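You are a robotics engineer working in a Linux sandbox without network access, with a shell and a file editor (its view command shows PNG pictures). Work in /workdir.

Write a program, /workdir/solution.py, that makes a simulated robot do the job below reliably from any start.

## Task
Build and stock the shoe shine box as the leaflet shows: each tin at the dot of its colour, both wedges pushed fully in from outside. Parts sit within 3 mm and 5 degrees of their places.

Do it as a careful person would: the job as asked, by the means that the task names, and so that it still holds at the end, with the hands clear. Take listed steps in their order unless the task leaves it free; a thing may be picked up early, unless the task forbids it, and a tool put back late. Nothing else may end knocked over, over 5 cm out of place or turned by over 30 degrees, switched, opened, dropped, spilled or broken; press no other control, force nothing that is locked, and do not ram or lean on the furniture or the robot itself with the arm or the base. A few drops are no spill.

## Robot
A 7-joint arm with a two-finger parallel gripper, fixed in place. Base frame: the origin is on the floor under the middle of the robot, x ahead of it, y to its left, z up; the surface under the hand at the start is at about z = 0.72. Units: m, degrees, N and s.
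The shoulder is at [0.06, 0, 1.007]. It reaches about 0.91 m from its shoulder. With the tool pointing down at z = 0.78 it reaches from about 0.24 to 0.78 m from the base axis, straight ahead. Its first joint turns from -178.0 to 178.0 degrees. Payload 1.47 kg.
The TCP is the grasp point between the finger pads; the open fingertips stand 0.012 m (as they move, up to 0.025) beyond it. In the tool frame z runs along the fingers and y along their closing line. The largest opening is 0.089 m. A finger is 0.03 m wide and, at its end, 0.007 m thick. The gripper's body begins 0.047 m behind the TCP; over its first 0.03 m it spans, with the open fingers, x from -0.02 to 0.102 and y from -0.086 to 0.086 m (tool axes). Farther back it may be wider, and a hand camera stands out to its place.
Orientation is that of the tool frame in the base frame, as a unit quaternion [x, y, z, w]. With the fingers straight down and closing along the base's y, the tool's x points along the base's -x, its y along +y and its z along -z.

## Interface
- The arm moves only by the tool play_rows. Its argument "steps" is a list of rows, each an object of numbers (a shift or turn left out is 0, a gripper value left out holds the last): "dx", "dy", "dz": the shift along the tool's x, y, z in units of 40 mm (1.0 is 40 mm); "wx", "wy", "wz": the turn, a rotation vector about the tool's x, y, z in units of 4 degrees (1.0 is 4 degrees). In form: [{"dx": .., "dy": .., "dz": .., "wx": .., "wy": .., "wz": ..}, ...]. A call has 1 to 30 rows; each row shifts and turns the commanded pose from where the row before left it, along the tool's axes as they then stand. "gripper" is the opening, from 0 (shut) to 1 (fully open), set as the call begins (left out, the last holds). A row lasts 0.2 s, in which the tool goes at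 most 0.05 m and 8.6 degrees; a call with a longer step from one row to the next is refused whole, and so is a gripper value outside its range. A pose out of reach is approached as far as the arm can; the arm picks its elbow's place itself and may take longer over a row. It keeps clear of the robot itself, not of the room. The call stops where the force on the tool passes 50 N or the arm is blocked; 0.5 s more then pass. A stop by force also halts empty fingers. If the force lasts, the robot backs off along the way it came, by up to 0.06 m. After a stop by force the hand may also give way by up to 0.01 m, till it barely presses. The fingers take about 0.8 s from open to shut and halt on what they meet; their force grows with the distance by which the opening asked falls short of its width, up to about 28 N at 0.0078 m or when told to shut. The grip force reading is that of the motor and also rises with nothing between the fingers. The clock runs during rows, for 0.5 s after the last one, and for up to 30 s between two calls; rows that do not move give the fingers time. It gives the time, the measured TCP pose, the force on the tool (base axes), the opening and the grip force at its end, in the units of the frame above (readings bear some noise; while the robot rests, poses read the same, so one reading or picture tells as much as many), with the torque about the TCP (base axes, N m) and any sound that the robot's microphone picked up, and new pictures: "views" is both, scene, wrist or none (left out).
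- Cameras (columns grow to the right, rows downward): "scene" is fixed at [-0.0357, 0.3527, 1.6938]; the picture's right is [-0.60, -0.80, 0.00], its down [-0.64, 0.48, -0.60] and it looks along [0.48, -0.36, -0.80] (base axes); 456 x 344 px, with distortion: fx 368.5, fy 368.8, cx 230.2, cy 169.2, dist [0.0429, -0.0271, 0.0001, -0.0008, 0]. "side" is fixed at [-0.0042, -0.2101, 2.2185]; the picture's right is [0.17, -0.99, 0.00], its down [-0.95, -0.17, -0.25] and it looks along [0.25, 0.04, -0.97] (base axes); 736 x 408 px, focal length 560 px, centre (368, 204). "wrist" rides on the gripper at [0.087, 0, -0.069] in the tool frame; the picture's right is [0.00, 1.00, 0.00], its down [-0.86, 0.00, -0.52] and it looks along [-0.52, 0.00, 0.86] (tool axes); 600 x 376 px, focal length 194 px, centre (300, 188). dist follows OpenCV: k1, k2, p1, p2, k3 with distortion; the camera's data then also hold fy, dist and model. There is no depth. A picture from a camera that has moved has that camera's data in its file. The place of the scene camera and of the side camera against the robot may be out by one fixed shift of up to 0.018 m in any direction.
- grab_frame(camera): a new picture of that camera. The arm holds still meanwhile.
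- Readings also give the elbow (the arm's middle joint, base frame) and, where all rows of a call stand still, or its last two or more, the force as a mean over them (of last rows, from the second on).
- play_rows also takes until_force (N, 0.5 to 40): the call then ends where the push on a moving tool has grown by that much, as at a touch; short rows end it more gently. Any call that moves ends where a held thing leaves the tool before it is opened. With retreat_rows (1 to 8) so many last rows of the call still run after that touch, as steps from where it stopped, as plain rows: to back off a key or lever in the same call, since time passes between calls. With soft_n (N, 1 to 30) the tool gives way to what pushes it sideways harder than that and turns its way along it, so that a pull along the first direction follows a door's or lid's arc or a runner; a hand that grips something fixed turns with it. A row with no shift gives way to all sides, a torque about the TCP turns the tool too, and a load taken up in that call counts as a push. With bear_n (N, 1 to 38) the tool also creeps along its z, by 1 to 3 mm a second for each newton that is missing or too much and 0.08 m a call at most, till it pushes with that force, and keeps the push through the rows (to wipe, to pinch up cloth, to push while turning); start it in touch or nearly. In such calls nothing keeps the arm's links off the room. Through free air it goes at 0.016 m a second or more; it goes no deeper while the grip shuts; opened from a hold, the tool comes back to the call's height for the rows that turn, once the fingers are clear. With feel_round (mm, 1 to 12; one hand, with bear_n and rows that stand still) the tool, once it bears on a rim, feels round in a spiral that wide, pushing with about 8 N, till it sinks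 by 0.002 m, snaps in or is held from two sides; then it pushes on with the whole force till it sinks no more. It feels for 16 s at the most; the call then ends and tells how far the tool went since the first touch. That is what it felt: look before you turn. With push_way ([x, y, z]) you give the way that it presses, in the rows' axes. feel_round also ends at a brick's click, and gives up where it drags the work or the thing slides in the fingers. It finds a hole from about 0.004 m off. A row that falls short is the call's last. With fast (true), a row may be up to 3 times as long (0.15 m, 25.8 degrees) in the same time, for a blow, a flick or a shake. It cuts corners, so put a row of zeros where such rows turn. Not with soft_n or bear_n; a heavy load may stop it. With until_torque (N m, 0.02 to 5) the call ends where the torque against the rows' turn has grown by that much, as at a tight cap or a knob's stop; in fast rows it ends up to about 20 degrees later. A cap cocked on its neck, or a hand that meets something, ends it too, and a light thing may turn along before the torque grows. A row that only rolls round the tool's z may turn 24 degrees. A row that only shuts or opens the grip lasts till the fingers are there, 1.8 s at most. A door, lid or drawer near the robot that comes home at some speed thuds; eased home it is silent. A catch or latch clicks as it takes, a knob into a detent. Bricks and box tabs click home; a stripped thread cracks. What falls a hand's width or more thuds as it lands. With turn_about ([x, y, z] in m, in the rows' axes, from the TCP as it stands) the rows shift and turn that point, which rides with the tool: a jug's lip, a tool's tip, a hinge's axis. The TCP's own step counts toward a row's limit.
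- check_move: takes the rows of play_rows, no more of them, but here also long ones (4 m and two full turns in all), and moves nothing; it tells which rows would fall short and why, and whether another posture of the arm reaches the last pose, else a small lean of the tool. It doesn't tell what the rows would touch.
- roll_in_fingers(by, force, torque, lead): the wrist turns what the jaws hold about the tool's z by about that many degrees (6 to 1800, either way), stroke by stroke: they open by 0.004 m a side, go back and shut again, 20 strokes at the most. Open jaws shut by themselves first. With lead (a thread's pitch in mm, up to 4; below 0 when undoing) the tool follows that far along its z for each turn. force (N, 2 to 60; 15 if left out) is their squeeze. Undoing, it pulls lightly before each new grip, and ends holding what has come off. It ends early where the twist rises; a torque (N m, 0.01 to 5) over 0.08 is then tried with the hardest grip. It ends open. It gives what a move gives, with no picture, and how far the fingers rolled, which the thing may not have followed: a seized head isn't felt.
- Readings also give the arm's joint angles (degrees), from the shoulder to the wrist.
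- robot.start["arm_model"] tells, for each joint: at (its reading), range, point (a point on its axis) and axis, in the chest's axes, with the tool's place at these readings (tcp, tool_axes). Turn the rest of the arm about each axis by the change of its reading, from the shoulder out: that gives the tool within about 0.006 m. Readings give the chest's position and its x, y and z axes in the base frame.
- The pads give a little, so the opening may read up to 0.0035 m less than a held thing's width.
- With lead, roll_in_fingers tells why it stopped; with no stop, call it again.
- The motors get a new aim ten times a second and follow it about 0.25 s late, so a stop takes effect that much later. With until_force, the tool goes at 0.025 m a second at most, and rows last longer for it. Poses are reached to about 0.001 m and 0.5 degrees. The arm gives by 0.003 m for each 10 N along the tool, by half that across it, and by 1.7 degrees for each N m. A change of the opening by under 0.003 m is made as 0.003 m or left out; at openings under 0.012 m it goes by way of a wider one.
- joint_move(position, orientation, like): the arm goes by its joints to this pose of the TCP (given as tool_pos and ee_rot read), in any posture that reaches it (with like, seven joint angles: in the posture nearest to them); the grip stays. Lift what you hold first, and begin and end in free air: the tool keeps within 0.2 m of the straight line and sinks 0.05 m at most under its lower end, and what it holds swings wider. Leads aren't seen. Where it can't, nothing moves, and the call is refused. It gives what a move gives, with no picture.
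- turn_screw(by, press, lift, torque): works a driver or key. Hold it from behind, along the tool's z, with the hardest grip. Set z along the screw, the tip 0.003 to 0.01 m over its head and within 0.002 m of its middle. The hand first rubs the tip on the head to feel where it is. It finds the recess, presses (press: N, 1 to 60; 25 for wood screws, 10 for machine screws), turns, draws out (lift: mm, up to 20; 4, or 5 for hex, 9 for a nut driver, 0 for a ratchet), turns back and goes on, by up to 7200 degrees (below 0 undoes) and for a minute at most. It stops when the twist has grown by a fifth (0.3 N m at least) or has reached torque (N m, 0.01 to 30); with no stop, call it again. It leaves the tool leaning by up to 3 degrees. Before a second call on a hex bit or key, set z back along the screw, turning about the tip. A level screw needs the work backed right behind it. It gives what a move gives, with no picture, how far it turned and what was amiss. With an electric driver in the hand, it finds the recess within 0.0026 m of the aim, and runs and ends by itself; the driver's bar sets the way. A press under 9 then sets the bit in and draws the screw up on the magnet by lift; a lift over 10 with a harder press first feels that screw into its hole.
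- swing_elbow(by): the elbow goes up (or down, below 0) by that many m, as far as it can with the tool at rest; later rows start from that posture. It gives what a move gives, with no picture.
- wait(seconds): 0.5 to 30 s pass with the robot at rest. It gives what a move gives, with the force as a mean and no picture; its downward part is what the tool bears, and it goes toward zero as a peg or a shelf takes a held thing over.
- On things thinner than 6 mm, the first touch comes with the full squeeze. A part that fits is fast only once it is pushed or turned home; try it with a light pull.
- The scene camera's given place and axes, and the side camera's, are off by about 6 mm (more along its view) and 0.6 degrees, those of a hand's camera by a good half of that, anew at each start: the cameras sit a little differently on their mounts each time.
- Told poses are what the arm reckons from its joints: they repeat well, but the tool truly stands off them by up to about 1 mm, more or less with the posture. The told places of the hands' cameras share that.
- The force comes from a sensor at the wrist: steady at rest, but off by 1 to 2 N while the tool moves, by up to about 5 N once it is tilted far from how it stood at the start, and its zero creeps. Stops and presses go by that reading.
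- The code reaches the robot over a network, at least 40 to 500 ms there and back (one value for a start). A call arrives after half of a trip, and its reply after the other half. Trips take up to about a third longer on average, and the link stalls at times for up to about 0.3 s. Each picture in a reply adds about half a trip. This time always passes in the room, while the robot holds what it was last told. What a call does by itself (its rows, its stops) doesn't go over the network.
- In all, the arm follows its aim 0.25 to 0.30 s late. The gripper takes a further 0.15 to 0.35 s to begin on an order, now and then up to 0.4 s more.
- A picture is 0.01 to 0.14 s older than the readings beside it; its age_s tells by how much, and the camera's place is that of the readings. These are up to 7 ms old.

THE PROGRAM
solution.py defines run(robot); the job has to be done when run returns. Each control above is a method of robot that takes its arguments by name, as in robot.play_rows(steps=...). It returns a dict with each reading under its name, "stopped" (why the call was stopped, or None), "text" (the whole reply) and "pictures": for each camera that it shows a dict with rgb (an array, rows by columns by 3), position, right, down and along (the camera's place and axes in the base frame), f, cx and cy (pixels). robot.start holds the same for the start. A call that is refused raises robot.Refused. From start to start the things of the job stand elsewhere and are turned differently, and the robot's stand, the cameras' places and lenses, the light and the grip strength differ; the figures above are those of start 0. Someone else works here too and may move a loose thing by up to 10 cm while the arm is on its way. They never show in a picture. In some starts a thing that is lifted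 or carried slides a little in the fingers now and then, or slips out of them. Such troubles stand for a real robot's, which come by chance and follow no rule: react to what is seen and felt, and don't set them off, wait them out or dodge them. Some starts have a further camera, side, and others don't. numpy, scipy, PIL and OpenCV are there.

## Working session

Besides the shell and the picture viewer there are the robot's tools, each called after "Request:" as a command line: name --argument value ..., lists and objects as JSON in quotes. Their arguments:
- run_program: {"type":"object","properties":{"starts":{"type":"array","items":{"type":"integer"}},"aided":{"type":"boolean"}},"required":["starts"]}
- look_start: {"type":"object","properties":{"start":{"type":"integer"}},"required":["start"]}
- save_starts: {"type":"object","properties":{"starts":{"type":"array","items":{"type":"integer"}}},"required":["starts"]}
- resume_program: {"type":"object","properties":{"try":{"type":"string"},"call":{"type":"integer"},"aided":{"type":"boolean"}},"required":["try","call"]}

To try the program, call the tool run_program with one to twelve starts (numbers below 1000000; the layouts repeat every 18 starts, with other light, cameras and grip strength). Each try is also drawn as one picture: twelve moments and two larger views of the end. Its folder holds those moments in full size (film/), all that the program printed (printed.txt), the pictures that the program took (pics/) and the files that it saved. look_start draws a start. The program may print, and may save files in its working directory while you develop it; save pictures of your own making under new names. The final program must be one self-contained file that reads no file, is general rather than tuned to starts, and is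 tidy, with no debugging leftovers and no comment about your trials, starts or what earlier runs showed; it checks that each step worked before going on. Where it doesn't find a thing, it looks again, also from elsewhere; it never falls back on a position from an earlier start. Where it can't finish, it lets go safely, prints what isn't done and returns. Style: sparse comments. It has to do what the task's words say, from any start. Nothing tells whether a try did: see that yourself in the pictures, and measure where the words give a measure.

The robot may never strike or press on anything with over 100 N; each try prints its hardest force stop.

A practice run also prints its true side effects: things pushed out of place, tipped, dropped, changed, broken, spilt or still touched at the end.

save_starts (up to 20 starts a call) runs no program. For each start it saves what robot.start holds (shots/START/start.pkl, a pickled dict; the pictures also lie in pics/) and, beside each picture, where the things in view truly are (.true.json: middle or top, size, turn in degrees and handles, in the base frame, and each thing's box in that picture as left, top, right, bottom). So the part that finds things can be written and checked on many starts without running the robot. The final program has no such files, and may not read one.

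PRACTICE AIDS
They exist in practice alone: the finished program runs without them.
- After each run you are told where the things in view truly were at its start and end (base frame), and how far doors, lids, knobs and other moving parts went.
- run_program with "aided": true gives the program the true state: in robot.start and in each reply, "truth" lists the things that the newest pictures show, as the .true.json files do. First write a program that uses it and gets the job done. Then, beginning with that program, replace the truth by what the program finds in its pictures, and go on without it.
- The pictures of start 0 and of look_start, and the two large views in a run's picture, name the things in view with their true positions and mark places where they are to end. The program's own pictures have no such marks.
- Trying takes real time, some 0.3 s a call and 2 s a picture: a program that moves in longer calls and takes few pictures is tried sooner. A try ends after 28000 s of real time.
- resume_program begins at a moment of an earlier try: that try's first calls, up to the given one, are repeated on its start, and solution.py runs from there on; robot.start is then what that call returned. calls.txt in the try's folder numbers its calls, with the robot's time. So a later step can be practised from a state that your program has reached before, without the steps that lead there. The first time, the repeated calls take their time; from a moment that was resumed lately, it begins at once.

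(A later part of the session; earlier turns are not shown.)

View /workdir/v/sides0.png

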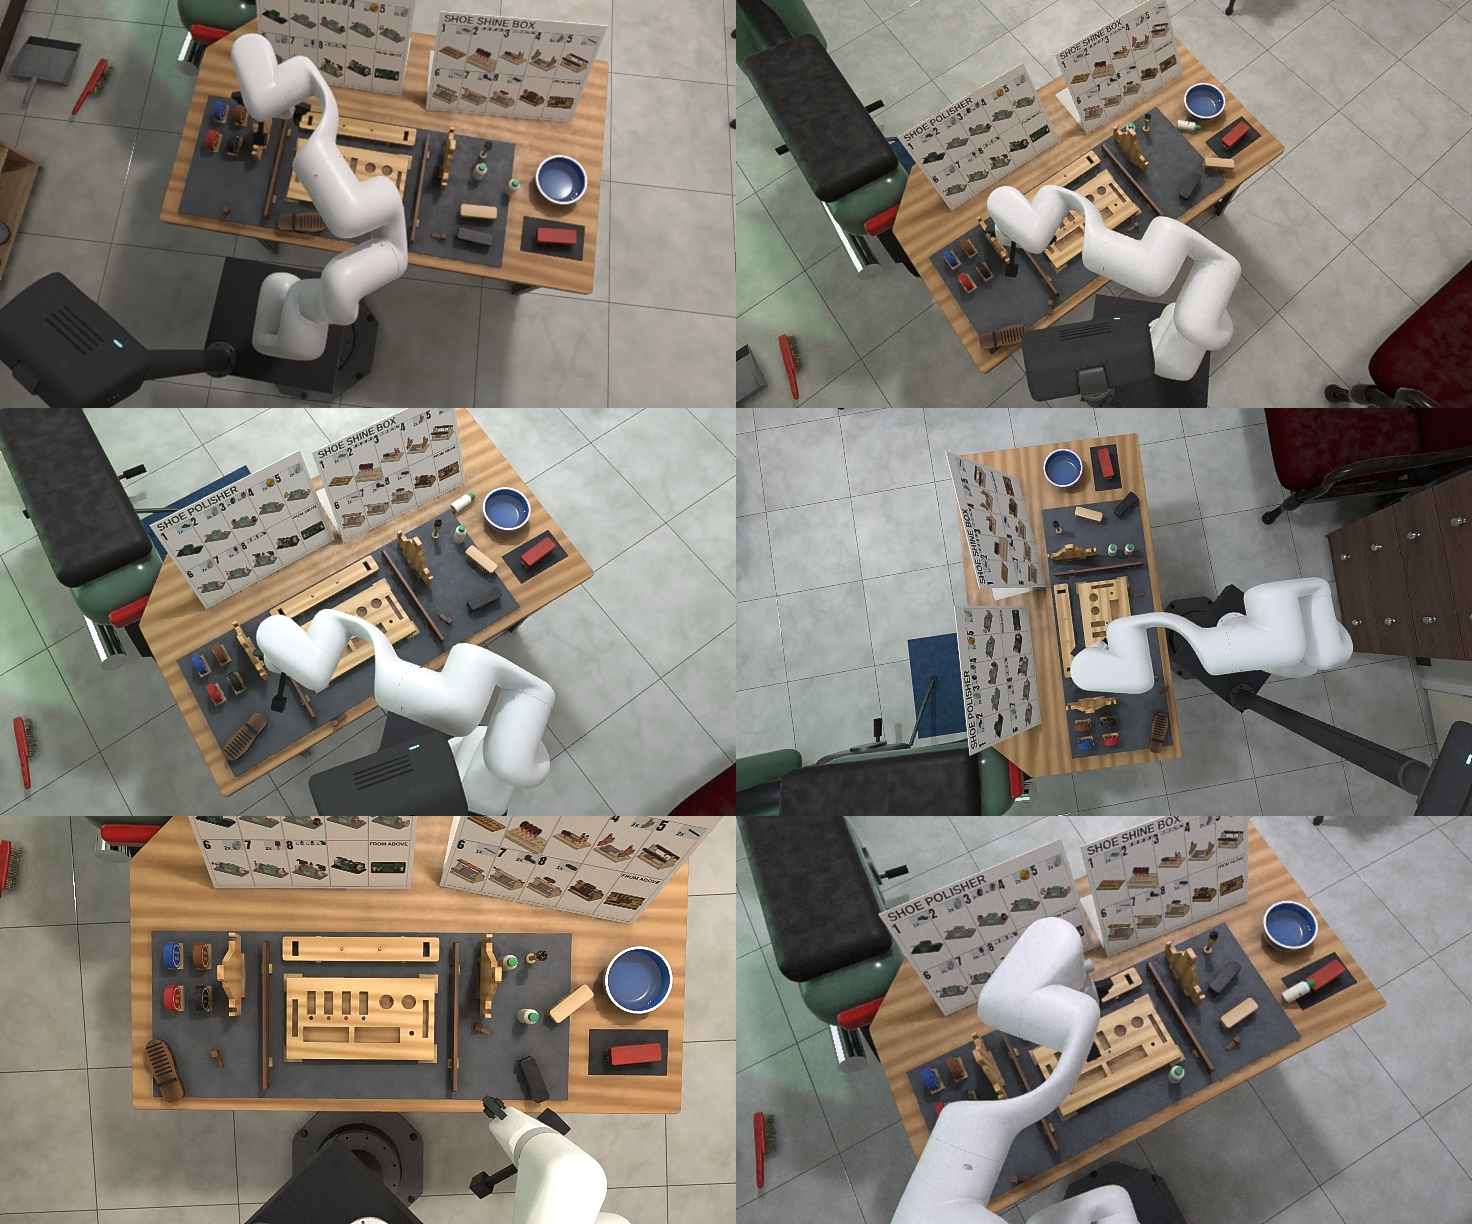

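View /workdir/v/sides1.png

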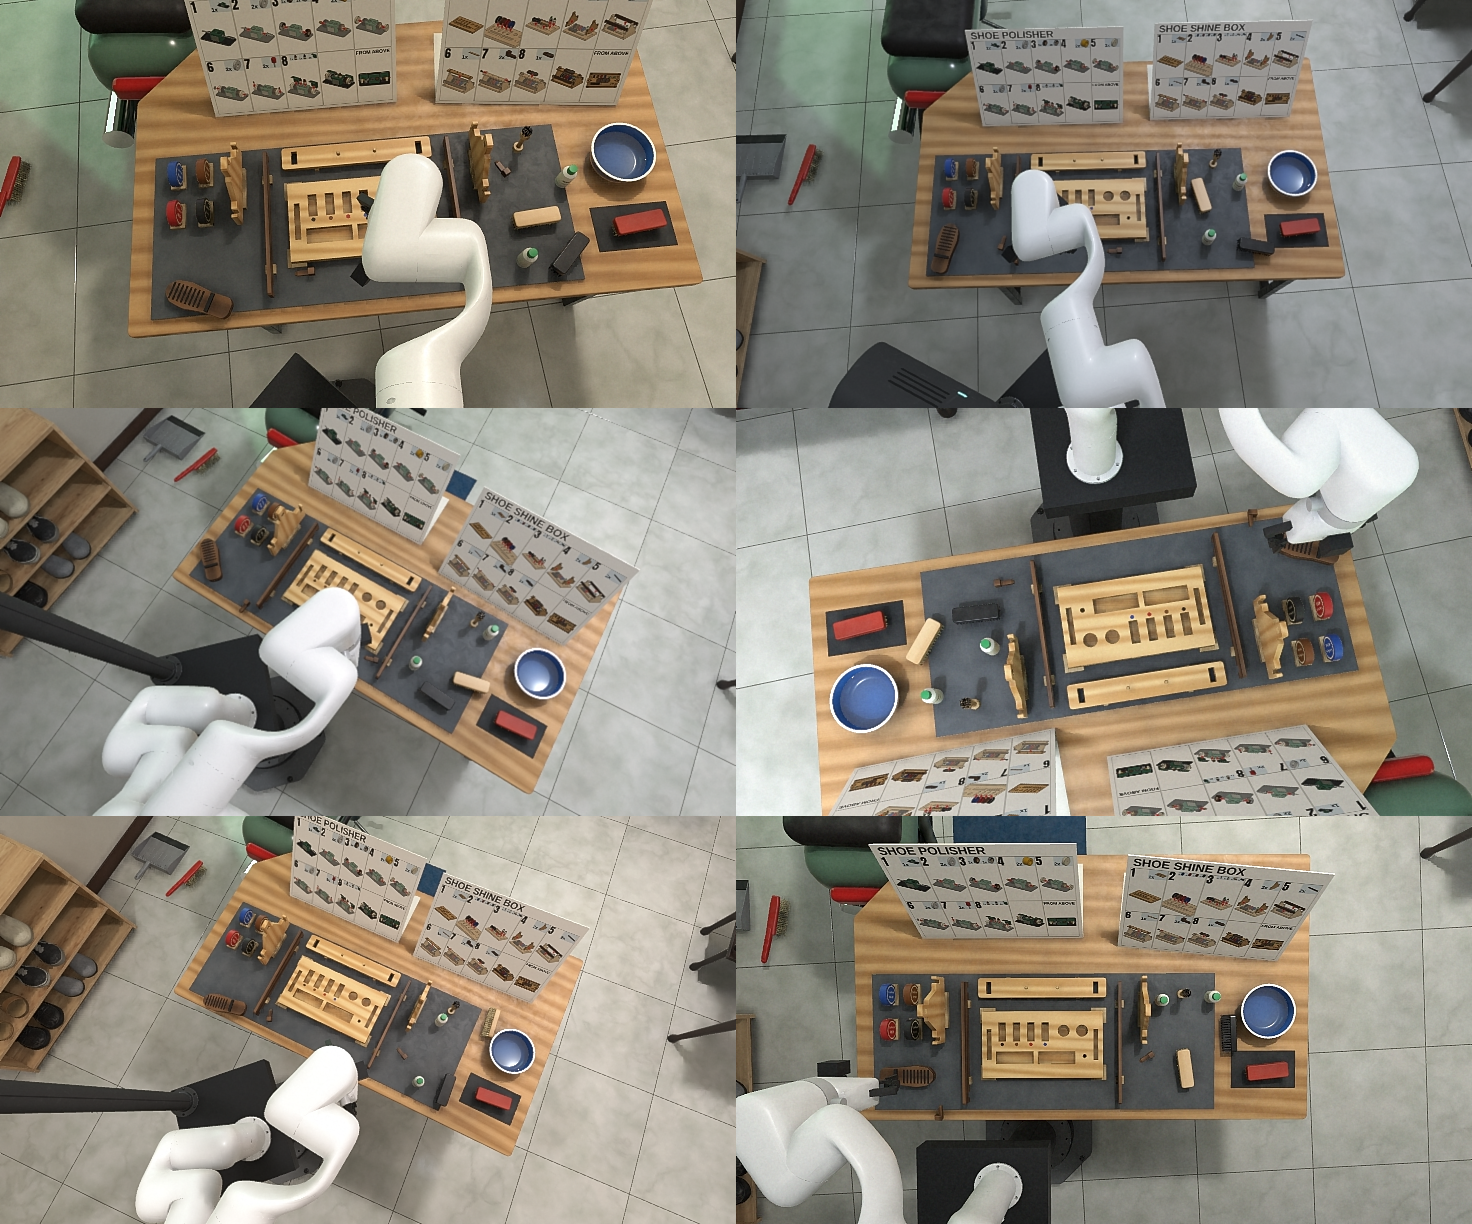

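View /workdir/v/sides2.png

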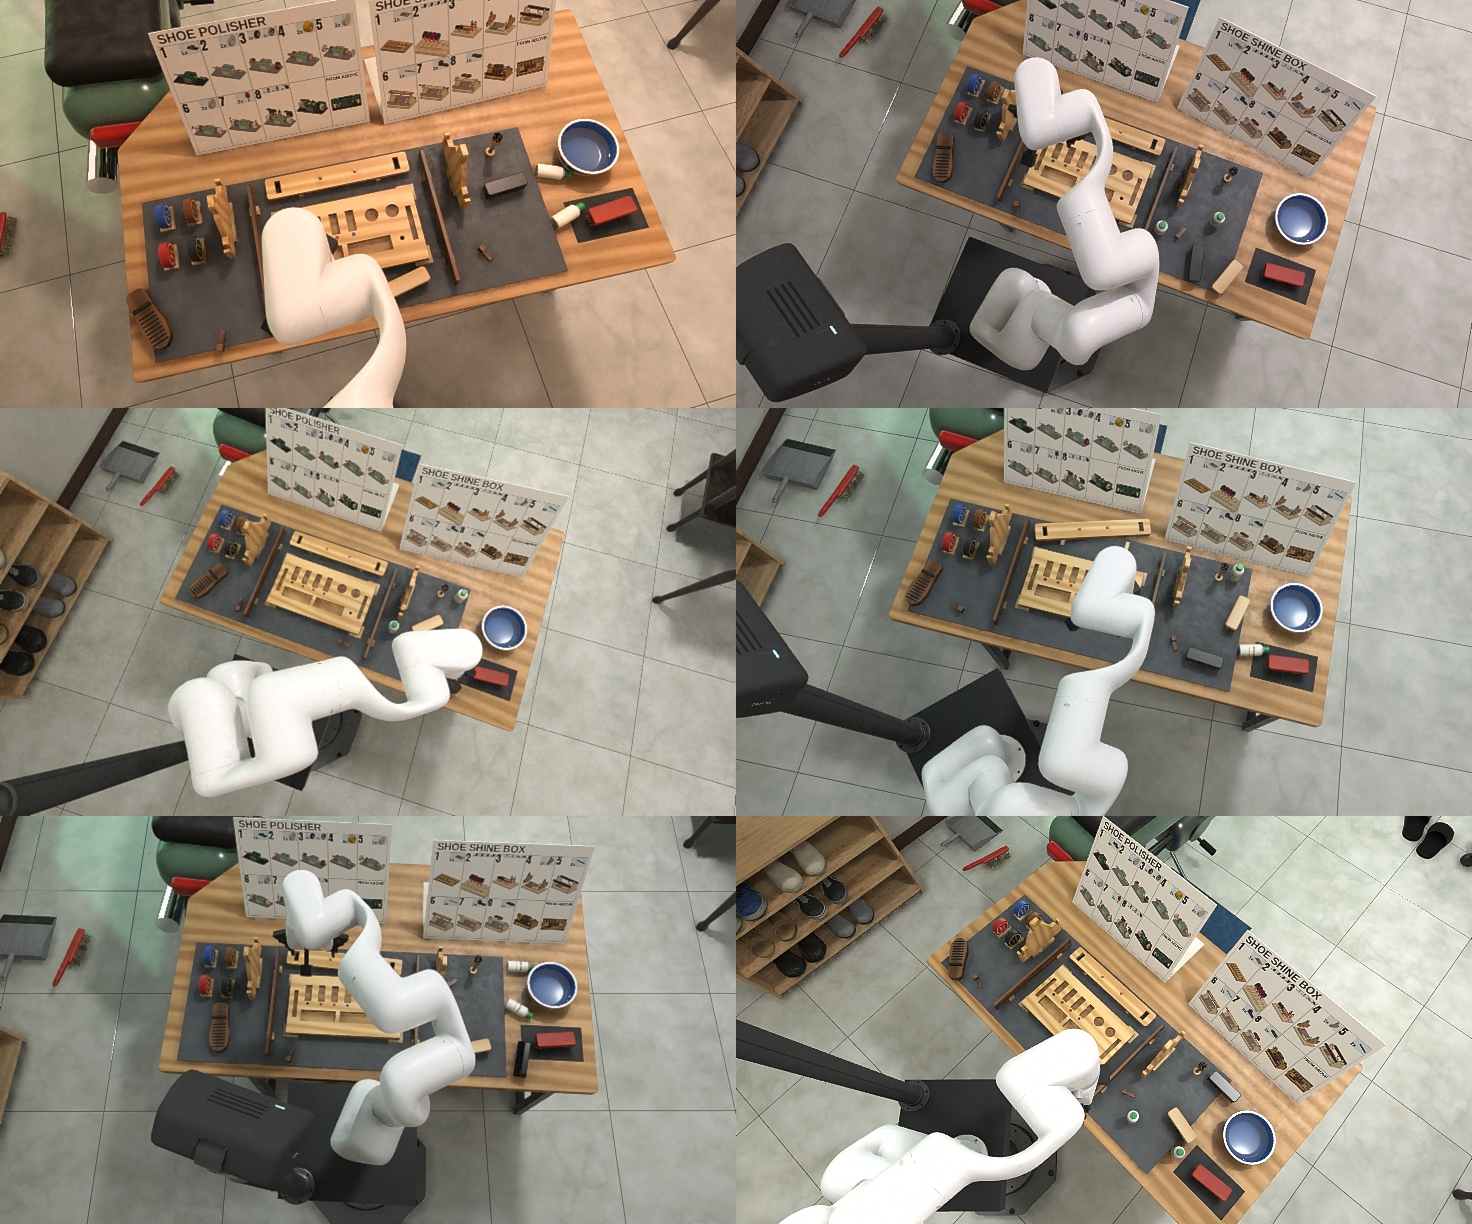

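```bash
cd /workdir; mkdir -p src; cat > src/util.py <<'E'
import json,numpy as np,cv2
def loadpic(path):
    d=json.load(open(path.replace('.png','.json')))
    d={k:(np.array(v,float) if isinstance(v,list) else v) for k,v in d.items()}
    d['rgb']=cv2.imread(path)[...,::-1].copy()
    return d
def ray(c,u,v):
    x=np.array([[[u,v]]],float)
    K=np.array([[c['f'],0,c['cx']],[0,c.get('fy',c['f']),c['cy']],[0,0,1]])
    x=cv2.undistortPoints(x,K,np.array(c.get('dist',np.zeros(5)),float))[0,0]
    d=c['right']*x[0]+c['down']*x[1]+c['along']
    return d/np.linalg.norm(d)
def tri(obs):
    A=np.zeros((3,3));b=np.zeros(3)
    for c,u,v in obs:
        d=ray(c,u,v);M=np.eye(3)-np.outer(d,d);A+=M;b+=M@c['position']
    return np.linalg.solve(A,b)
def onz(c,u,v,z):
    d=ray(c,u,v);return c['position']+d*(z-c['position'][2])/d[2]
E
python3 - <<'E'
import sys;sys.path.insert(0,'src')
from util import *
s=loadpic('shots/0/pics/000_side.png');w=loadpic('shots/0/pics/000_wrist.png')
print(onz(s,1066/2.5,273/2.5,.72),onz(s,1428/2.5,302/2.5,.72))
print(tri([(s,1066/2.5,273/2.5),(w,437/2.5,528/2.5)]))
print(tri([(s,1100/2.5,30/2.5),(w,320/2.5,890/2.5)]))
print(tri([(s,1105/2.5,65/2.5),(w,340/2.5,830/2.5)]))
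print(tri([(s,1210/2.5,145/2.5),(w,230/2.5,740/2.5)]))
print(tri([(s,1112/2.5,235/2.5),(w,372/2.5,580/2.5)]))
print(tri([(s,1400/2.5,255/2.5),(w,70/2.5,607/2.5)]))
import glob,json
for s in range(18):
    print(s,[ {k:v for k,v in json.load(open(f'shots/{s}/pics/000_{c}.json')).items() if k in('f','cx','cy','dist','position')} for c in ('wrist','scene')])
E
```

```text
[ 0.68738569 -0.26112957  0.72      ] [ 0.72300552 -0.67627196  0.72      ]
[ 0.69550572 -0.25942445  0.71481185]
[ 0.83150275 -0.24433637  0.98905501]
[ 0.82112362 -0.25400724  0.95123342]
[ 0.786811   -0.37804414  0.89375262]
[ 0.72111552 -0.30248167  0.77185188]
[ 0.74842788 -0.62136859  0.78093539]
0 [{'position': [0.3684, 0.0866, 1.1419], 'f': 194.1, 'cx': 300.0, 'cy': 188.0}, {'position': [-0.0357, 0.3527, 1.6938], 'f': 368.5, 'cx': 230.2, 'cy': 169.2, 'dist': [0.0429, -0.0271, 0.0001, -0.0008, 0]}]
1 [{'position': [0.1237, 0.3985, 1.0889], 'f': 194.1, 'cx': 300.0, 'cy': 188.0}, {'position': [0.675, -0.8564, 2.3111], 'f': 463.4, 'cx': 230.2, 'cy': 169.2, 'dist': [0.0429, -0.0271, 0.0001, -0.0008, 0]}]
2 [{'position': [0.0506, 0.4297, 1.0958], 'f': 194.1, 'cx': 300.0, 'cy': 188.0}, {'position': [0.626, -0.3055, 1.6526], 'f': 366.6, 'cx': 230.2, 'cy': 169.2, 'dist': [0.0429, -0.0271, 0.0001, -0.0008, 0]}]
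3 [{'position': [0.312, 0.3557, 1.1304], 'f': 194.1, 'cx': 300.0, 'cy': 188.0}, {'position': [0.9638, -0.4913, 1.4335], 'f': 371.6, 'cx': 230.2, 'cy': 169.2, 'dist': [0.0429, -0.0271, 0.0001, -0.0008, 0]}]
4 [{'position': [0.3708, 0.0727, 1.1154], 'f': 194.1, 'cx': 300.0, 'cy': 188.0}, {'position': [0.5346, -0.8721, 1.5582], 'f': 463.4, 'cx': 230.2, 'cy': 169.2, 'dist': [0.0429, -0.0271, 0.0001, -0.0008, 0]}]
5 [{'position': [0.3647, -0.1019, 1.1359], 'f': 194.1, 'cx': 300.0, 'cy': 188.0}, {'position': [-0.2141, -0.7527, 1.96], 'f': 463.4, 'cx': 230.2, 'cy': 169.2, 'dist': [0.0429, -0.0271, 0.0001, -0.0008, 0]}]
6 [{'position': [0.3247, 0.1651, 1.0701], 'f': 194.1, 'cx': 300.0, 'cy': 188.0}, {'position': [0.4123, -0.9537, 1.6173], 'f': 463.4, 'cx': 230.2, 'cy': 169.2, 'dist': [0.0429, -0.0271, 0.0001, -0.0008, 0]}]
7 [{'position': [0.1692, 0.3441, 1.1397], 'f': 194.1, 'cx': 300.0, 'cy': 188.0}, {'position': [0.8154, -0.2214, 1.7043], 'f': 320.8, 'cx': 230.2, 'cy': 169.2, 'dist': [0.0429, -0.0271, 0.0001, -0.0008, 0]}]
8 [{'position': [0.3058, 0.0319, 1.1331], 'f': 194.1, 'cx': 300.0, 'cy': 188.0}, {'position': [-0.2748, 0.5004, 1.6318], 'f': 300.6, 'cx': 230.2, 'cy': 169.2, 'dist': [0.0429, -0.0271, 0.0001, -0.0008, 0]}]
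9 [{'position': [0.3172, 0.298, 1.1202], 'f': 194.1, 'cx': 300.0, 'cy': 188.0}, {'position': [0.2296, -0.6751, 1.6781], 'f': 350.9, 'cx': 230.2, 'cy': 169.2, 'dist': [0.0429, -0.0271, 0.0001, -0.0008, 0]}]
10 [{'position': [0.303, 0.0384, 1.1468], 'f': 194.1, 'cx': 300.0, 'cy': 188.0}, {'position': [0.8968, -0.3136, 1.6156], 'f': 341.7, 'cx': 230.2, 'cy': 169.2, 'dist': [0.0429, -0.0271, 0.0001, -0.0008, 0]}]
11 [{'position': [0.3054, 0.1597, 1.143], 'f': 194.1, 'cx': 300.0, 'cy': 188.0}, {'position': [0.0916, -0.6644, 1.6961], 'f': 365.2, 'cx': 230.2, 'cy': 169.2, 'dist': [0.0429, -0.0271, 0.0001, -0.0008, 0]}]
12 [{'position': [0.2238, 0.3268, 1.07], 'f': 194.1, 'cx': 300.0, 'cy': 188.0}, {'position': [0.8514, -0.2497, 1.6073], 'f': 305.3, 'cx': 230.2, 'cy': 169.2, 'dist': [0.0429, -0.0271, 0.0001, -0.0008, 0]}]
13 [{'position': [0.3211, 0.0501, 1.1464], 'f': 194.1, 'cx': 300.0, 'cy': 188.0}, {'position': [0.1233, 0.6994, 2.0011], 'f': 400.4, 'cx': 230.2, 'cy': 169.2, 'dist': [0.0429, -0.0271, 0.0001, -0.0008, 0]}]
14 [{'position': [0.223, -0.3442, 1.0578], 'f': 194.1, 'cx': 300.0, 'cy': 188.0}, {'position': [0.7096, 0.8022, 1.4189], 'f': 373.3, 'cx': 230.2, 'cy': 169.2, 'dist': [0.0429, -0.0271, 0.0001, -0.0008, 0]}]
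15 [{'position': [0.3615, 0.1145, 1.0964], 'f': 194.1, 'cx': 300.0, 'cy': 188.0}, {'position': [0.4201, -0.5947, 1.4958], 'f': 381.8, 'cx': 230.2, 'cy': 169.2, 'dist': [0.0429, -0.0271, 0.0001, -0.0008, 0]}]
16 [{'position': [0.342, 0.1496, 1.0777], 'f': 194.1, 'cx': 300.0, 'cy': 188.0}, {'position': [-0.0487, 0.7141, 1.5352], 'f': 353.1, 'cx': 230.2, 'cy': 169.2, 'dist': [0.0429, -0.0271, 0.0001, -0.0008, 0]}]
17 [{'position': [0.308, 0.1477, 1.1312], 'f': 194.1, 'cx': 300.0, 'cy': 188.0}, {'position': [-0.5466, 0.4004, 1.4388], 'f': 370.3, 'cx': 230.2, 'cy': 169.2, 'dist': [0.0429, -0.0271, 0.0001, -0.0008, 0]}]
```

```bash
cd /workdir; cat > src/x_base.py <<'E'
import numpy as np, cv2, time
from scipy.spatial.transform import Rotation as Rot
class Arm:
    def __init__(s, robot):
        s.r=robot; s.take(robot.start)
    def take(s,r):
        s.last=r; s.p=np.array(r['tool_pos'],float); s.R=Rot.from_quat(r['ee_rot']).as_matrix(); return r
    def rows(s,p,R,step=0.04,turn=7.5):
        rv=Rot.from_matrix(s.R.T@R).as_rotvec()
        n=max(1,int(np.ceil(max(np.linalg.norm(p-s.p)/step,np.degrees(np.linalg.norm(rv))/turn))))
        out=[];Rc=s.R
        for i in range(n):
            d=Rc.T@((p-s.p)/n)/0.04; w=np.degrees(rv/n)/4
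            out.append(dict(dx=d[0],dy=d[1],dz=d[2],wx=w[0],wy=w[1],wz=w[2]))
            Rc=Rc@Rot.from_rotvec(rv/n).as_matrix()
        return [{k:float(v) for k,v in o.items()} for o in out]
    def go(s,p,R,views=None,**kw):
        p=np.array(p,float)
        rows=s.rows(p,R)
        while rows:
            k=dict(kw)
            if views and len(rows)<=30:k['views']=views
            r=s.take(s.r.play_rows(steps=rows[:30],**k)); rows=rows[30:]
        print('go',p.round(4),'err',((s.p-p)*1000).round(1),np.degrees(Rot.from_matrix(s.R@R.T).as_rotvec()).round(2),r['stopped'],r['time_s'],r['joint angles'],r['force'])
        return r
def down(yaw,pitch=0,roll=0):
    return Rot.from_euler('z',yaw,degrees=True).as_matrix()@Rot.from_euler('y',-pitch,degrees=True).as_matrix()@Rot.from_euler('x',roll,degrees=True).as_matrix()@np.diag([-1.,1,-1])
CAM=np.array([.087,0,-.069])
E
cat src/x_base.py > solution.py; cat >> solution.py <<'E'
def run(robot):
    import os
    print(os.getcwd(), os.path.exists('/workdir/src/util.py'))
    a=Arm(robot)
    print(robot.play_rows(steps=[{}],gripper=0)['text'])
    R=down(-15,45)
    a.go([.55,-.2,1.1],R)
    for (x,y,z) in [(.66,-.30,1.03),(.66,-.40,1.03),(.66,-.50,1.03),(.66,-.58,1.03)]:
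        a.go(np.array([x,y,z])-R@CAM+[-.0,0,0],R,'wrist')
    R=down(-15,20)
    for (x,y,z) in [(.63,-.56,.94),(.63,-.48,.94),(.63,-.40,.94),(.63,-.32,.95)]:
        a.go(np.array([x,y,z])-R@CAM,R,'wrist')
    a.go([.45,-.3,1.05],down(0),gripper=1)
    for (x,y,z) in [(.45,-.4,.95),(.45,-.2,.95),(.45,-.07,.9),(.45,.1,.95),(.45,.25,.95),(.55,.25,.95),(.55,-.07,.9),(.35,-.07,.9)]:
        a.go([x,y,z],down(0),'wrist')
E
```

```text
(no output)
```

Request:
run_program --starts '[0]' --aided true

```text
start 0: the program ran to its end; ended at 32 s after 19 calls; force stops 0; side effects: none; picture: runs/003_start0/film.png
truly, at the start (base frame, m): pine end panel middle [0.525, 0.19, 0.807], turned -90.0 degrees; dark side slat middle [0.44, 0.13, 0.748], turned 0.0 degrees; dark wedge middle [0.274, 0.248, 0.739], turned -21.0 degrees; black buffing brush middle [0.325, -0.435, 0.746], turned -94.0 degrees; white cream bottle middle [0.508, -0.424, 0.768], turned 59.0 degrees; pine end panel middle [0.525, -0.33, 0.807], turned -90.0 degrees; dark side slat middle [0.44, -0.27, 0.748], turned 0.0 degrees; dark wedge middle [0.315, -0.338, 0.739], turned -90.0 degrees; beige buffing brush middle [0.395, -0.435, 0.746], turned -86.0 degrees; white cream bottle middle [0.479, -0.517, 0.768], turned 143.0 degrees; black polish tin middle [0.475, 0.265, 0.757], turned 179.0 degrees; brown polish tin middle [0.565, 0.265, 0.757], turned 179.0 degrees; red polish tin middle [0.475, 0.325, 0.757], turned 179.0 degrees; blue polish tin middle [0.565, 0.325, 0.757], turned 179.0 degrees; round polish dauber middle [0.565, -0.43, 0.777], turned -90.0 degrees; pine top bar middle [0.582, -0.07, 0.748], turned -90.0 degrees
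truly, at the end (base frame, m): pine end panel middle [0.525, 0.19, 0.807], turned -90.0 degrees; dark side slat middle [0.44, 0.13, 0.748], turned 0.0 degrees; dark wedge middle [0.274, 0.248, 0.739], turned -21.0 degrees; black buffing brush middle [0.325, -0.435, 0.746], turned -94.0 degrees; white cream bottle middle [0.508, -0.424, 0.768], turned 59.0 degrees; pine end panel middle [0.525, -0.33, 0.807], turned -90.0 degrees; dark side slat middle [0.44, -0.27, 0.748], turned 0.0 degrees; dark wedge middle [0.315, -0.338, 0.739], turned -90.0 degrees; beige buffing brush middle [0.395, -0.435, 0.746], turned -86.0 degrees; white cream bottle middle [0.479, -0.517, 0.768], turned 143.0 degrees; black polish tin middle [0.475, 0.265, 0.757], turned 179.0 degrees; brown polish tin middle [0.565, 0.265, 0.757], turned 179.0 degrees; red polish tin middle [0.475, 0.325, 0.757], turned 179.0 degrees; blue polish tin middle [0.565, 0.325, 0.757], turned 179.0 degrees; round polish dauber middle [0.565, -0.43, 0.777], turned -90.0 degrees; pine top bar middle [0.582, -0.07, 0.748], turned -90.0 degrees
-62.3, -61.5, 127.0, -78.3, 56.6, -139.6] [-0.1, 2.0, 1.1]
go [ 0.7665 -0.3285  1.0427] err [-0.4 -3.4  2. ] [-0.03  0.16 -0.2 ] None 6.1 [109.6, -67.5, -93.2, 71.9, -82.9, 51.3, -158.2] [0.1, 1.3, 1.2]
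go [ 0.7665 -0.4285  1.0427] err [0.6 2.2 1. ] [-0.32 -0.32 -0.55] None 8.3 [117.1, -79.6, -78.4, 50.7, -93.2, 60.2, -175.0] [-0.3, 1.4, 0.9]
go [ 0.7665 -0.5285  1.0427] err [-0.8 99.9 -0.3] [-0.39 -0.31 -0.69] None 10.0 [116.8, -79.7, -78.4, 50.9, -93.1, 60.1, -175.1] [-0.1, 1.7, 1.1]
go [ 0.7665 -0.6085  1.0427] err [-1.90e+00  1.79e+02  1.00e-01] [-0.4  -0.42 -0.69] None 10.9 [116.6, -79.8, -78.3, 51.0, -93.0, 60.1, -175.2] [-0.1, 1.8, 1.2]
go [ 0.7318 -0.5873  0.9049] err [ 32.2 156.7 136.5] [ -7.   -24.42  -0.62] None 11.8 [116.2, -78.2, -81.9, 51.0, -89.4, 58.4, -175.3] [-0.1, 1.6, 1.2]
go [ 0.7318 -0.5073  0.9049] err [ 31.4  75.4 134.8] [ -6.68 -23.95  -0.67] None 12.9 [116.5, -78.2, -81.9, 50.4, -89.1, 58.9, -175.7] [-0.4, 1.8, 1.0]
go [ 0.7318 -0.4273  0.9049] err [ 27.9  -3.7 123.8] [ -6.28 -22.13  -0.83] None 13.8 [116.6, -79.5, -79.8, 50.6, -91.6, 61.6, -175.4] [0.3, 1.8, 1.0]
go [ 0.7318 -0.3473  0.9149] err [ 0.7 -0.5 -0.6] [-0.02 -0.1  -0.17] None 15.3 [119.3, -79.6, -87.0, 56.4, -87.1, 78.5, -168.1] [0.0, 0.3, 0.2]
go [ 0.45 -0.3   1.05] err [-0.1 -0.5  1.3] [0.11 0.   0.34] None 17.9 [80.7, -67.8, -64.2, 94.3, -63.9, 112.0, -175.0] [0.2, -0.3, 0.2]
go [ 0.45 -0.4   0.95] err [-0.6 56.2 55.4] [ 0.46 -0.11 -0.23] None 18.9 [90.4, -90.9, -51.1, 93.4, -87.9, 128.7, -175.4] [0.5, 0.2, 0.1]
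go [ 0.45 -0.2   0.95] err [-0.7 -0.3 -0.7] [-0.34  0.23 -0.23] None 20.4 [91.0, -100.0, -54.4, 117.6, -82.4, 126.4, -152.1] [0.6, -0.1, 0.2]
go [ 0.45 -0.07  0.9 ] err [-0.4  0.3 -0.3] [-0.34  0.11  0.23] None 22.0 [93.9, -96.3, -64.7, 130.7, -78.0, 113.5, -134.6] [0.8, -0.1, -0.1]
go [0.45 0.1  0.95] err [0.3 0.1 2.2] [ 0.34  0.23 -0.11] None 23.7 [118.1, -85.4, -61.7, 124.8, -68.7, 109.7, -112.0] [0.1, 0.4, 0.0]
go [0.45 0.25 0.95] err [-0.1 -1.  -1.1] [-0.11  0.    0.  ] None 25.2 [141.8, -77.3, -68.9, 113.8, -69.4, 103.5, -99.6] [0.3, 0.1, -0.1]
go [0.55 0.25 0.95] err [-0.3  0.4  0.6] [0.11 0.11 0.11] None 26.5 [150.3, -75.7, -74.4, 93.5, -74.1, 104.1, -112.4] [0.0, 0.5, 0.0]
go [ 0.55 -0.07  0.9 ] err [ 0.9  0.2 -0.6] [ 0.23 -0.11  0.11] None 29.8 [106.7, -87.4, -71.3, 110.8, -80.6, 106.3, -140.8] [0.1, 0.2, 0.0]
go [ 0.35 -0.07  0.9 ] err [-0.1  0.2 -0.4] [ 0.   -0.46  0.11] None 31.8 [75.7, -98.6, -60.4, 148.6, -68.9, 112.1, -133.9] [0.0, 0.1, 0.1]
```

```bash
cd /workdir; ls runs/003_start0 runs/003_start0/pics | head -70; head -22 runs/003_start0/printed.txt; cat runs/003_start0/calls.txt | cut -c1-200 | head -8
cat > src/mont.py <<'E'
import sys,cv2,numpy as np
def mont(files,out,cols=2,s=1.0,rot=False):
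    ims=[]
    for f in files:
        i=cv2.imread(f)
        if rot:i=i[::-1,::-1]
        i=cv2.resize(i,None,fx=s,fy=s,interpolation=cv2.INTER_CUBIC if s>1 else cv2.INTER_AREA)
        cv2.putText(i,f.split('/')[-1][:9],(3,14),0,.5,(0,255,255),1)
        ims.append(i)
    h=max(i.shape[0] for i in ims);w=max(i.shape[1] for i in ims)
    ims=[np.pad(i,((0,h-i.shape[0]),(0,w-i.shape[1]),(0,0))) for i in ims]
    while len(ims)%cols:ims.append(ims[0]*0)
    cv2.imwrite(out,np.vstack([np.hstack(ims[i:i+cols]) for i in range(0,len(ims),cols)]))
if __name__=='__main__':
    mont(sys.argv[5:],sys.argv[1],int(sys.argv[2]),float(sys.argv[3]),int(sys.argv[4]))
E
python3 src/mont.py v/m.png 2 1.5 1 $(ls runs/003_start0/pics/*wrist.png | sed -n '2p;3p;8p;9p')
```

```text
runs/003_start0:
calls.txt
film
film.png
pics
printed.txt
solution.py

runs/003_start0/pics:
000_scene.json
000_scene.png
000_side.json
000_side.png
000_wrist.json
000_wrist.png
003_wrist.json
003_wrist.png
005_wrist.json
005_wrist.png
006_wrist.json
006_wrist.png
007_wrist.json
007_wrist.png
008_wrist.json
008_wrist.png
010_wrist.json
010_wrist.png
011_wrist.json
011_wrist.png
012_wrist.json
012_wrist.png
015_wrist.json
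015_wrist.png
016_wrist.json
016_wrist.png
017_wrist.json
017_wrist.png
018_wrist.json
018_wrist.png
020_wrist.json
020_wrist.png
021_wrist.json
021_wrist.png
022_wrist.json
022_wrist.png
024_wrist.json
024_wrist.png
/workdir/runs/003_start0 True
time_s: 1.8
tool_pos: [0.4549, 0.0864, 1.0718]
ee_rot: [0.0, 1.0, 0.001, 0.0]
force: [0.0, 0.0, -0.1]
mean force: [0.01, 0.01, -0.09]
ft_torque: [-0.01, 0.0, 0.0]
opening: 0.0
grip_force: 23.2
joint angles: [92.5, -38.2, -58.3, 112.8, -31.7, 89.6, -139.1]
elbow: [0.1119, -0.1579, 1.2541]
joints allow a turn about the tool's z of: [340.0, -70.0]
chest position: [-0.0001, -0.0, 1.0071]
chest axes: [[1.0, 0.0, 0.0], [0.0, 1.0, 0.0], [0.0, 0.0, 1.0]]
go [ 0.55 -0.2   1.1 ] err [-0.3  0.9 -0.6] [0.33 0.15 0.45] None 4.1 [62.9, -62.3, -61.5, 127.0, -78.3, 56.6, -139.6] [-0.1, 2.0, 1.1]
go [ 0.7665 -0.3285  1.0427] err [-0.4 -3.4  2. ] [-0.03  0.16 -0.2 ] None 6.1 [109.6, -67.5, -93.2, 71.9, -82.9, 51.3, -158.2] [0.1, 1.3, 1.2]
go [ 0.7665 -0.4285  1.0427] err [0.6 2.2 1. ] [-0.32 -0.32 -0.55] None 8.3 [117.1, -79.6, -78.4, 50.7, -93.2, 60.2, -175.0] [-0.3, 1.4, 0.9]
go [ 0.7665 -0.5285  1.0427] err [-0.8 99.9 -0.3] [-0.39 -0.31 -0.69] None 10.0 [116.8, -79.7, -78.4, 50.9, -93.1, 60.1, -175.1] [-0.1, 1.7, 1.1]
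go [ 0.7665 -0.6085  1.0427] err [-1.90e+00  1.79e+02  1.00e-01] [-0.4  -0.42 -0.69] None 10.9 [116.6, -79.8, -78.3, 51.0, -93.0, 60.1, -175.2] [-0.1, 1.8, 1.2]
go [ 0.7318 -0.5873  0.9049] err [ 32.2 156.7 136.5] [ -7.   -24.42  -0.62] None 11.8 [116.2, -78.2, -81.9, 51.0, -89.4, 58.4, -175.3] [-0.1, 1.6, 1.2]
go [ 0.7318 -0.5073  0.9049] err [ 31.4  75.4 134.8] [ -6.68 -23.95  -0.67] None 12.9 [116.5, -78.2, -81.9, 50.4, -89.1, 58.9, -175.7] [-0.4, 1.8, 1.0]
go [ 0.7318 -0.4273  0.9049] err [ 27.9  -3.7 123.8] [ -6.28 -22.13  -0.83] None 13.8 [116.6, -79.5, -79.8, 50.6, -91.6, 61.6, -175.4] [0.3, 1.8, 1.0]
1 1.8 s play_rows
2 4.1 s play_rows
3 6.1 s play_rows
4 8.3 s play_rows
5 10.0 s play_rows
6 10.9 s play_rows
7 11.8 s play_rows
8 12.9 s play_rows
```

View /workdir/v/m.png

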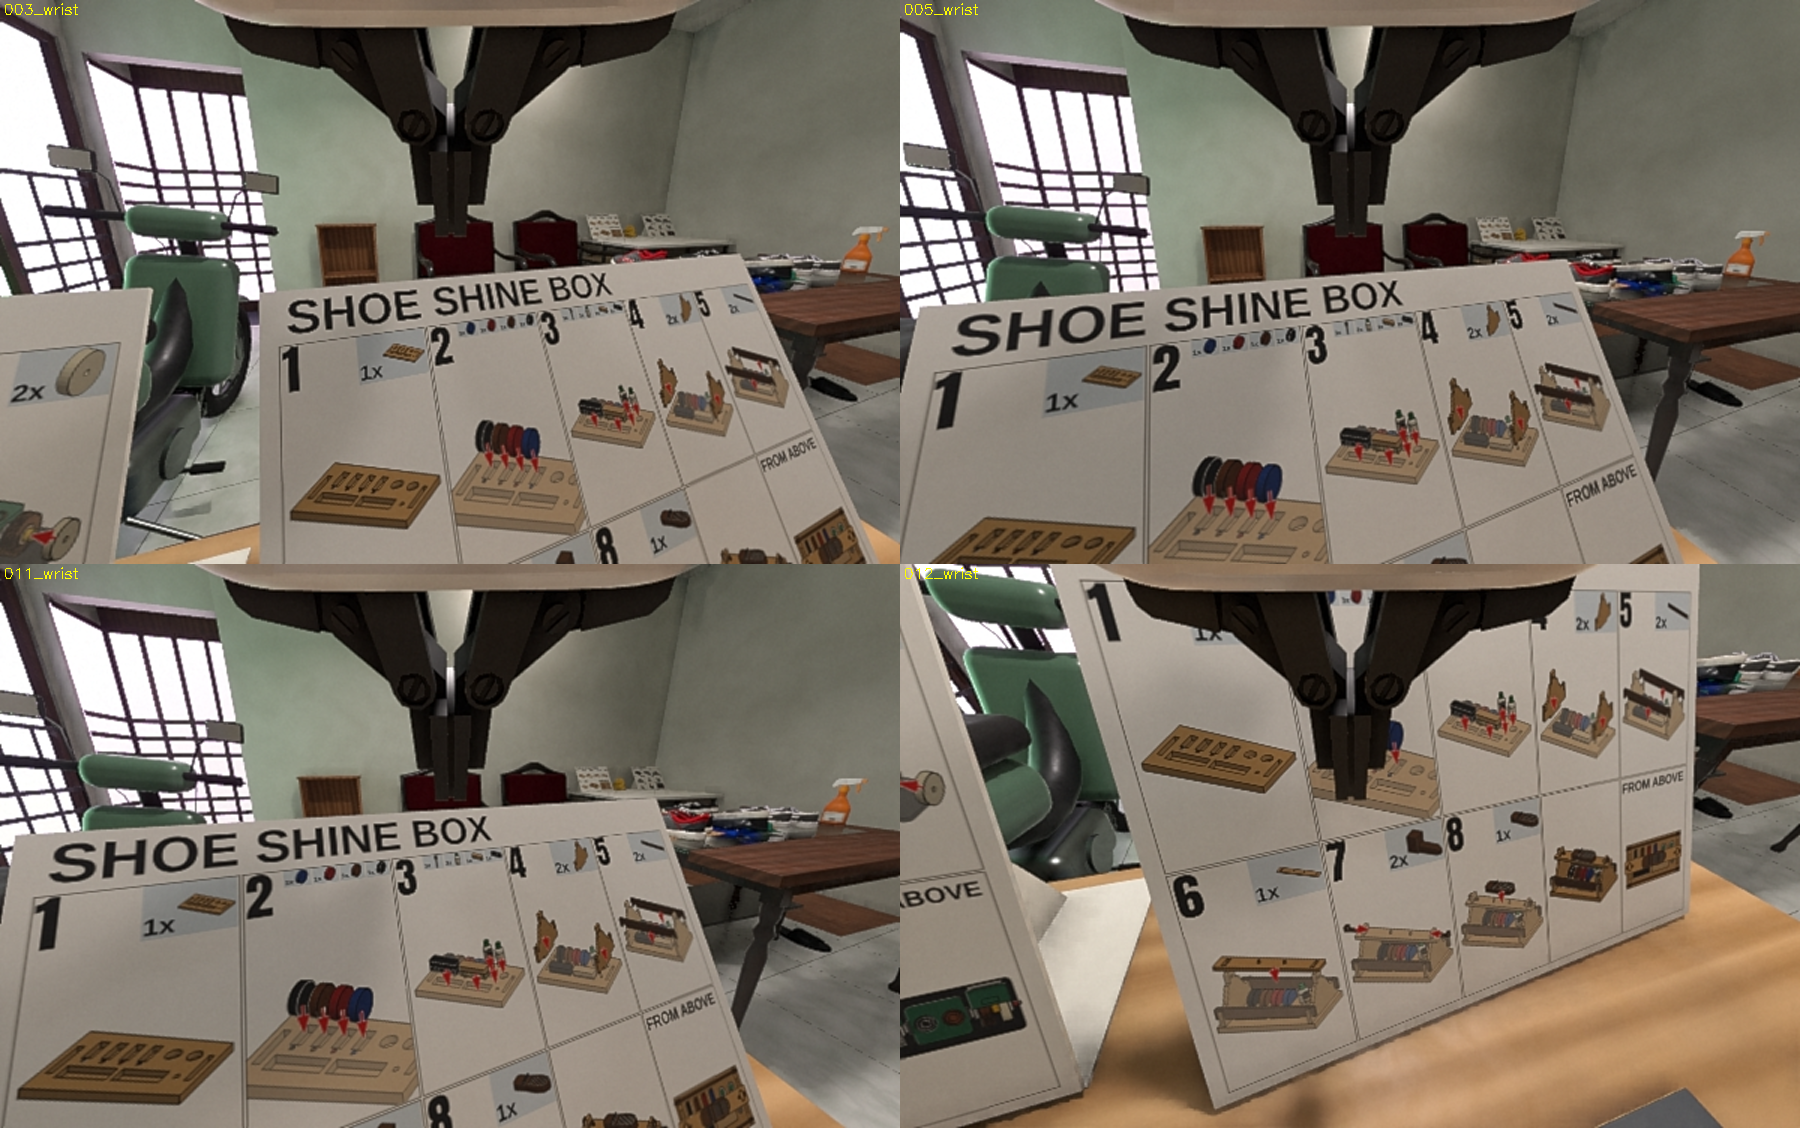

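```bash
cd /workdir; ls runs/003_start0/pics/*wrist.png | tail -8;  python3 src/mont.py v/m.png 2 1.5 1 runs/003_start0/pics/{015,017,020,022}_wrist.png
```

```text
runs/003_start0/pics/015_wrist.png
runs/003_start0/pics/016_wrist.png
runs/003_start0/pics/017_wrist.png
runs/003_start0/pics/018_wrist.png
runs/003_start0/pics/020_wrist.png
runs/003_start0/pics/021_wrist.png
runs/003_start0/pics/022_wrist.png
runs/003_start0/pics/024_wrist.png
```

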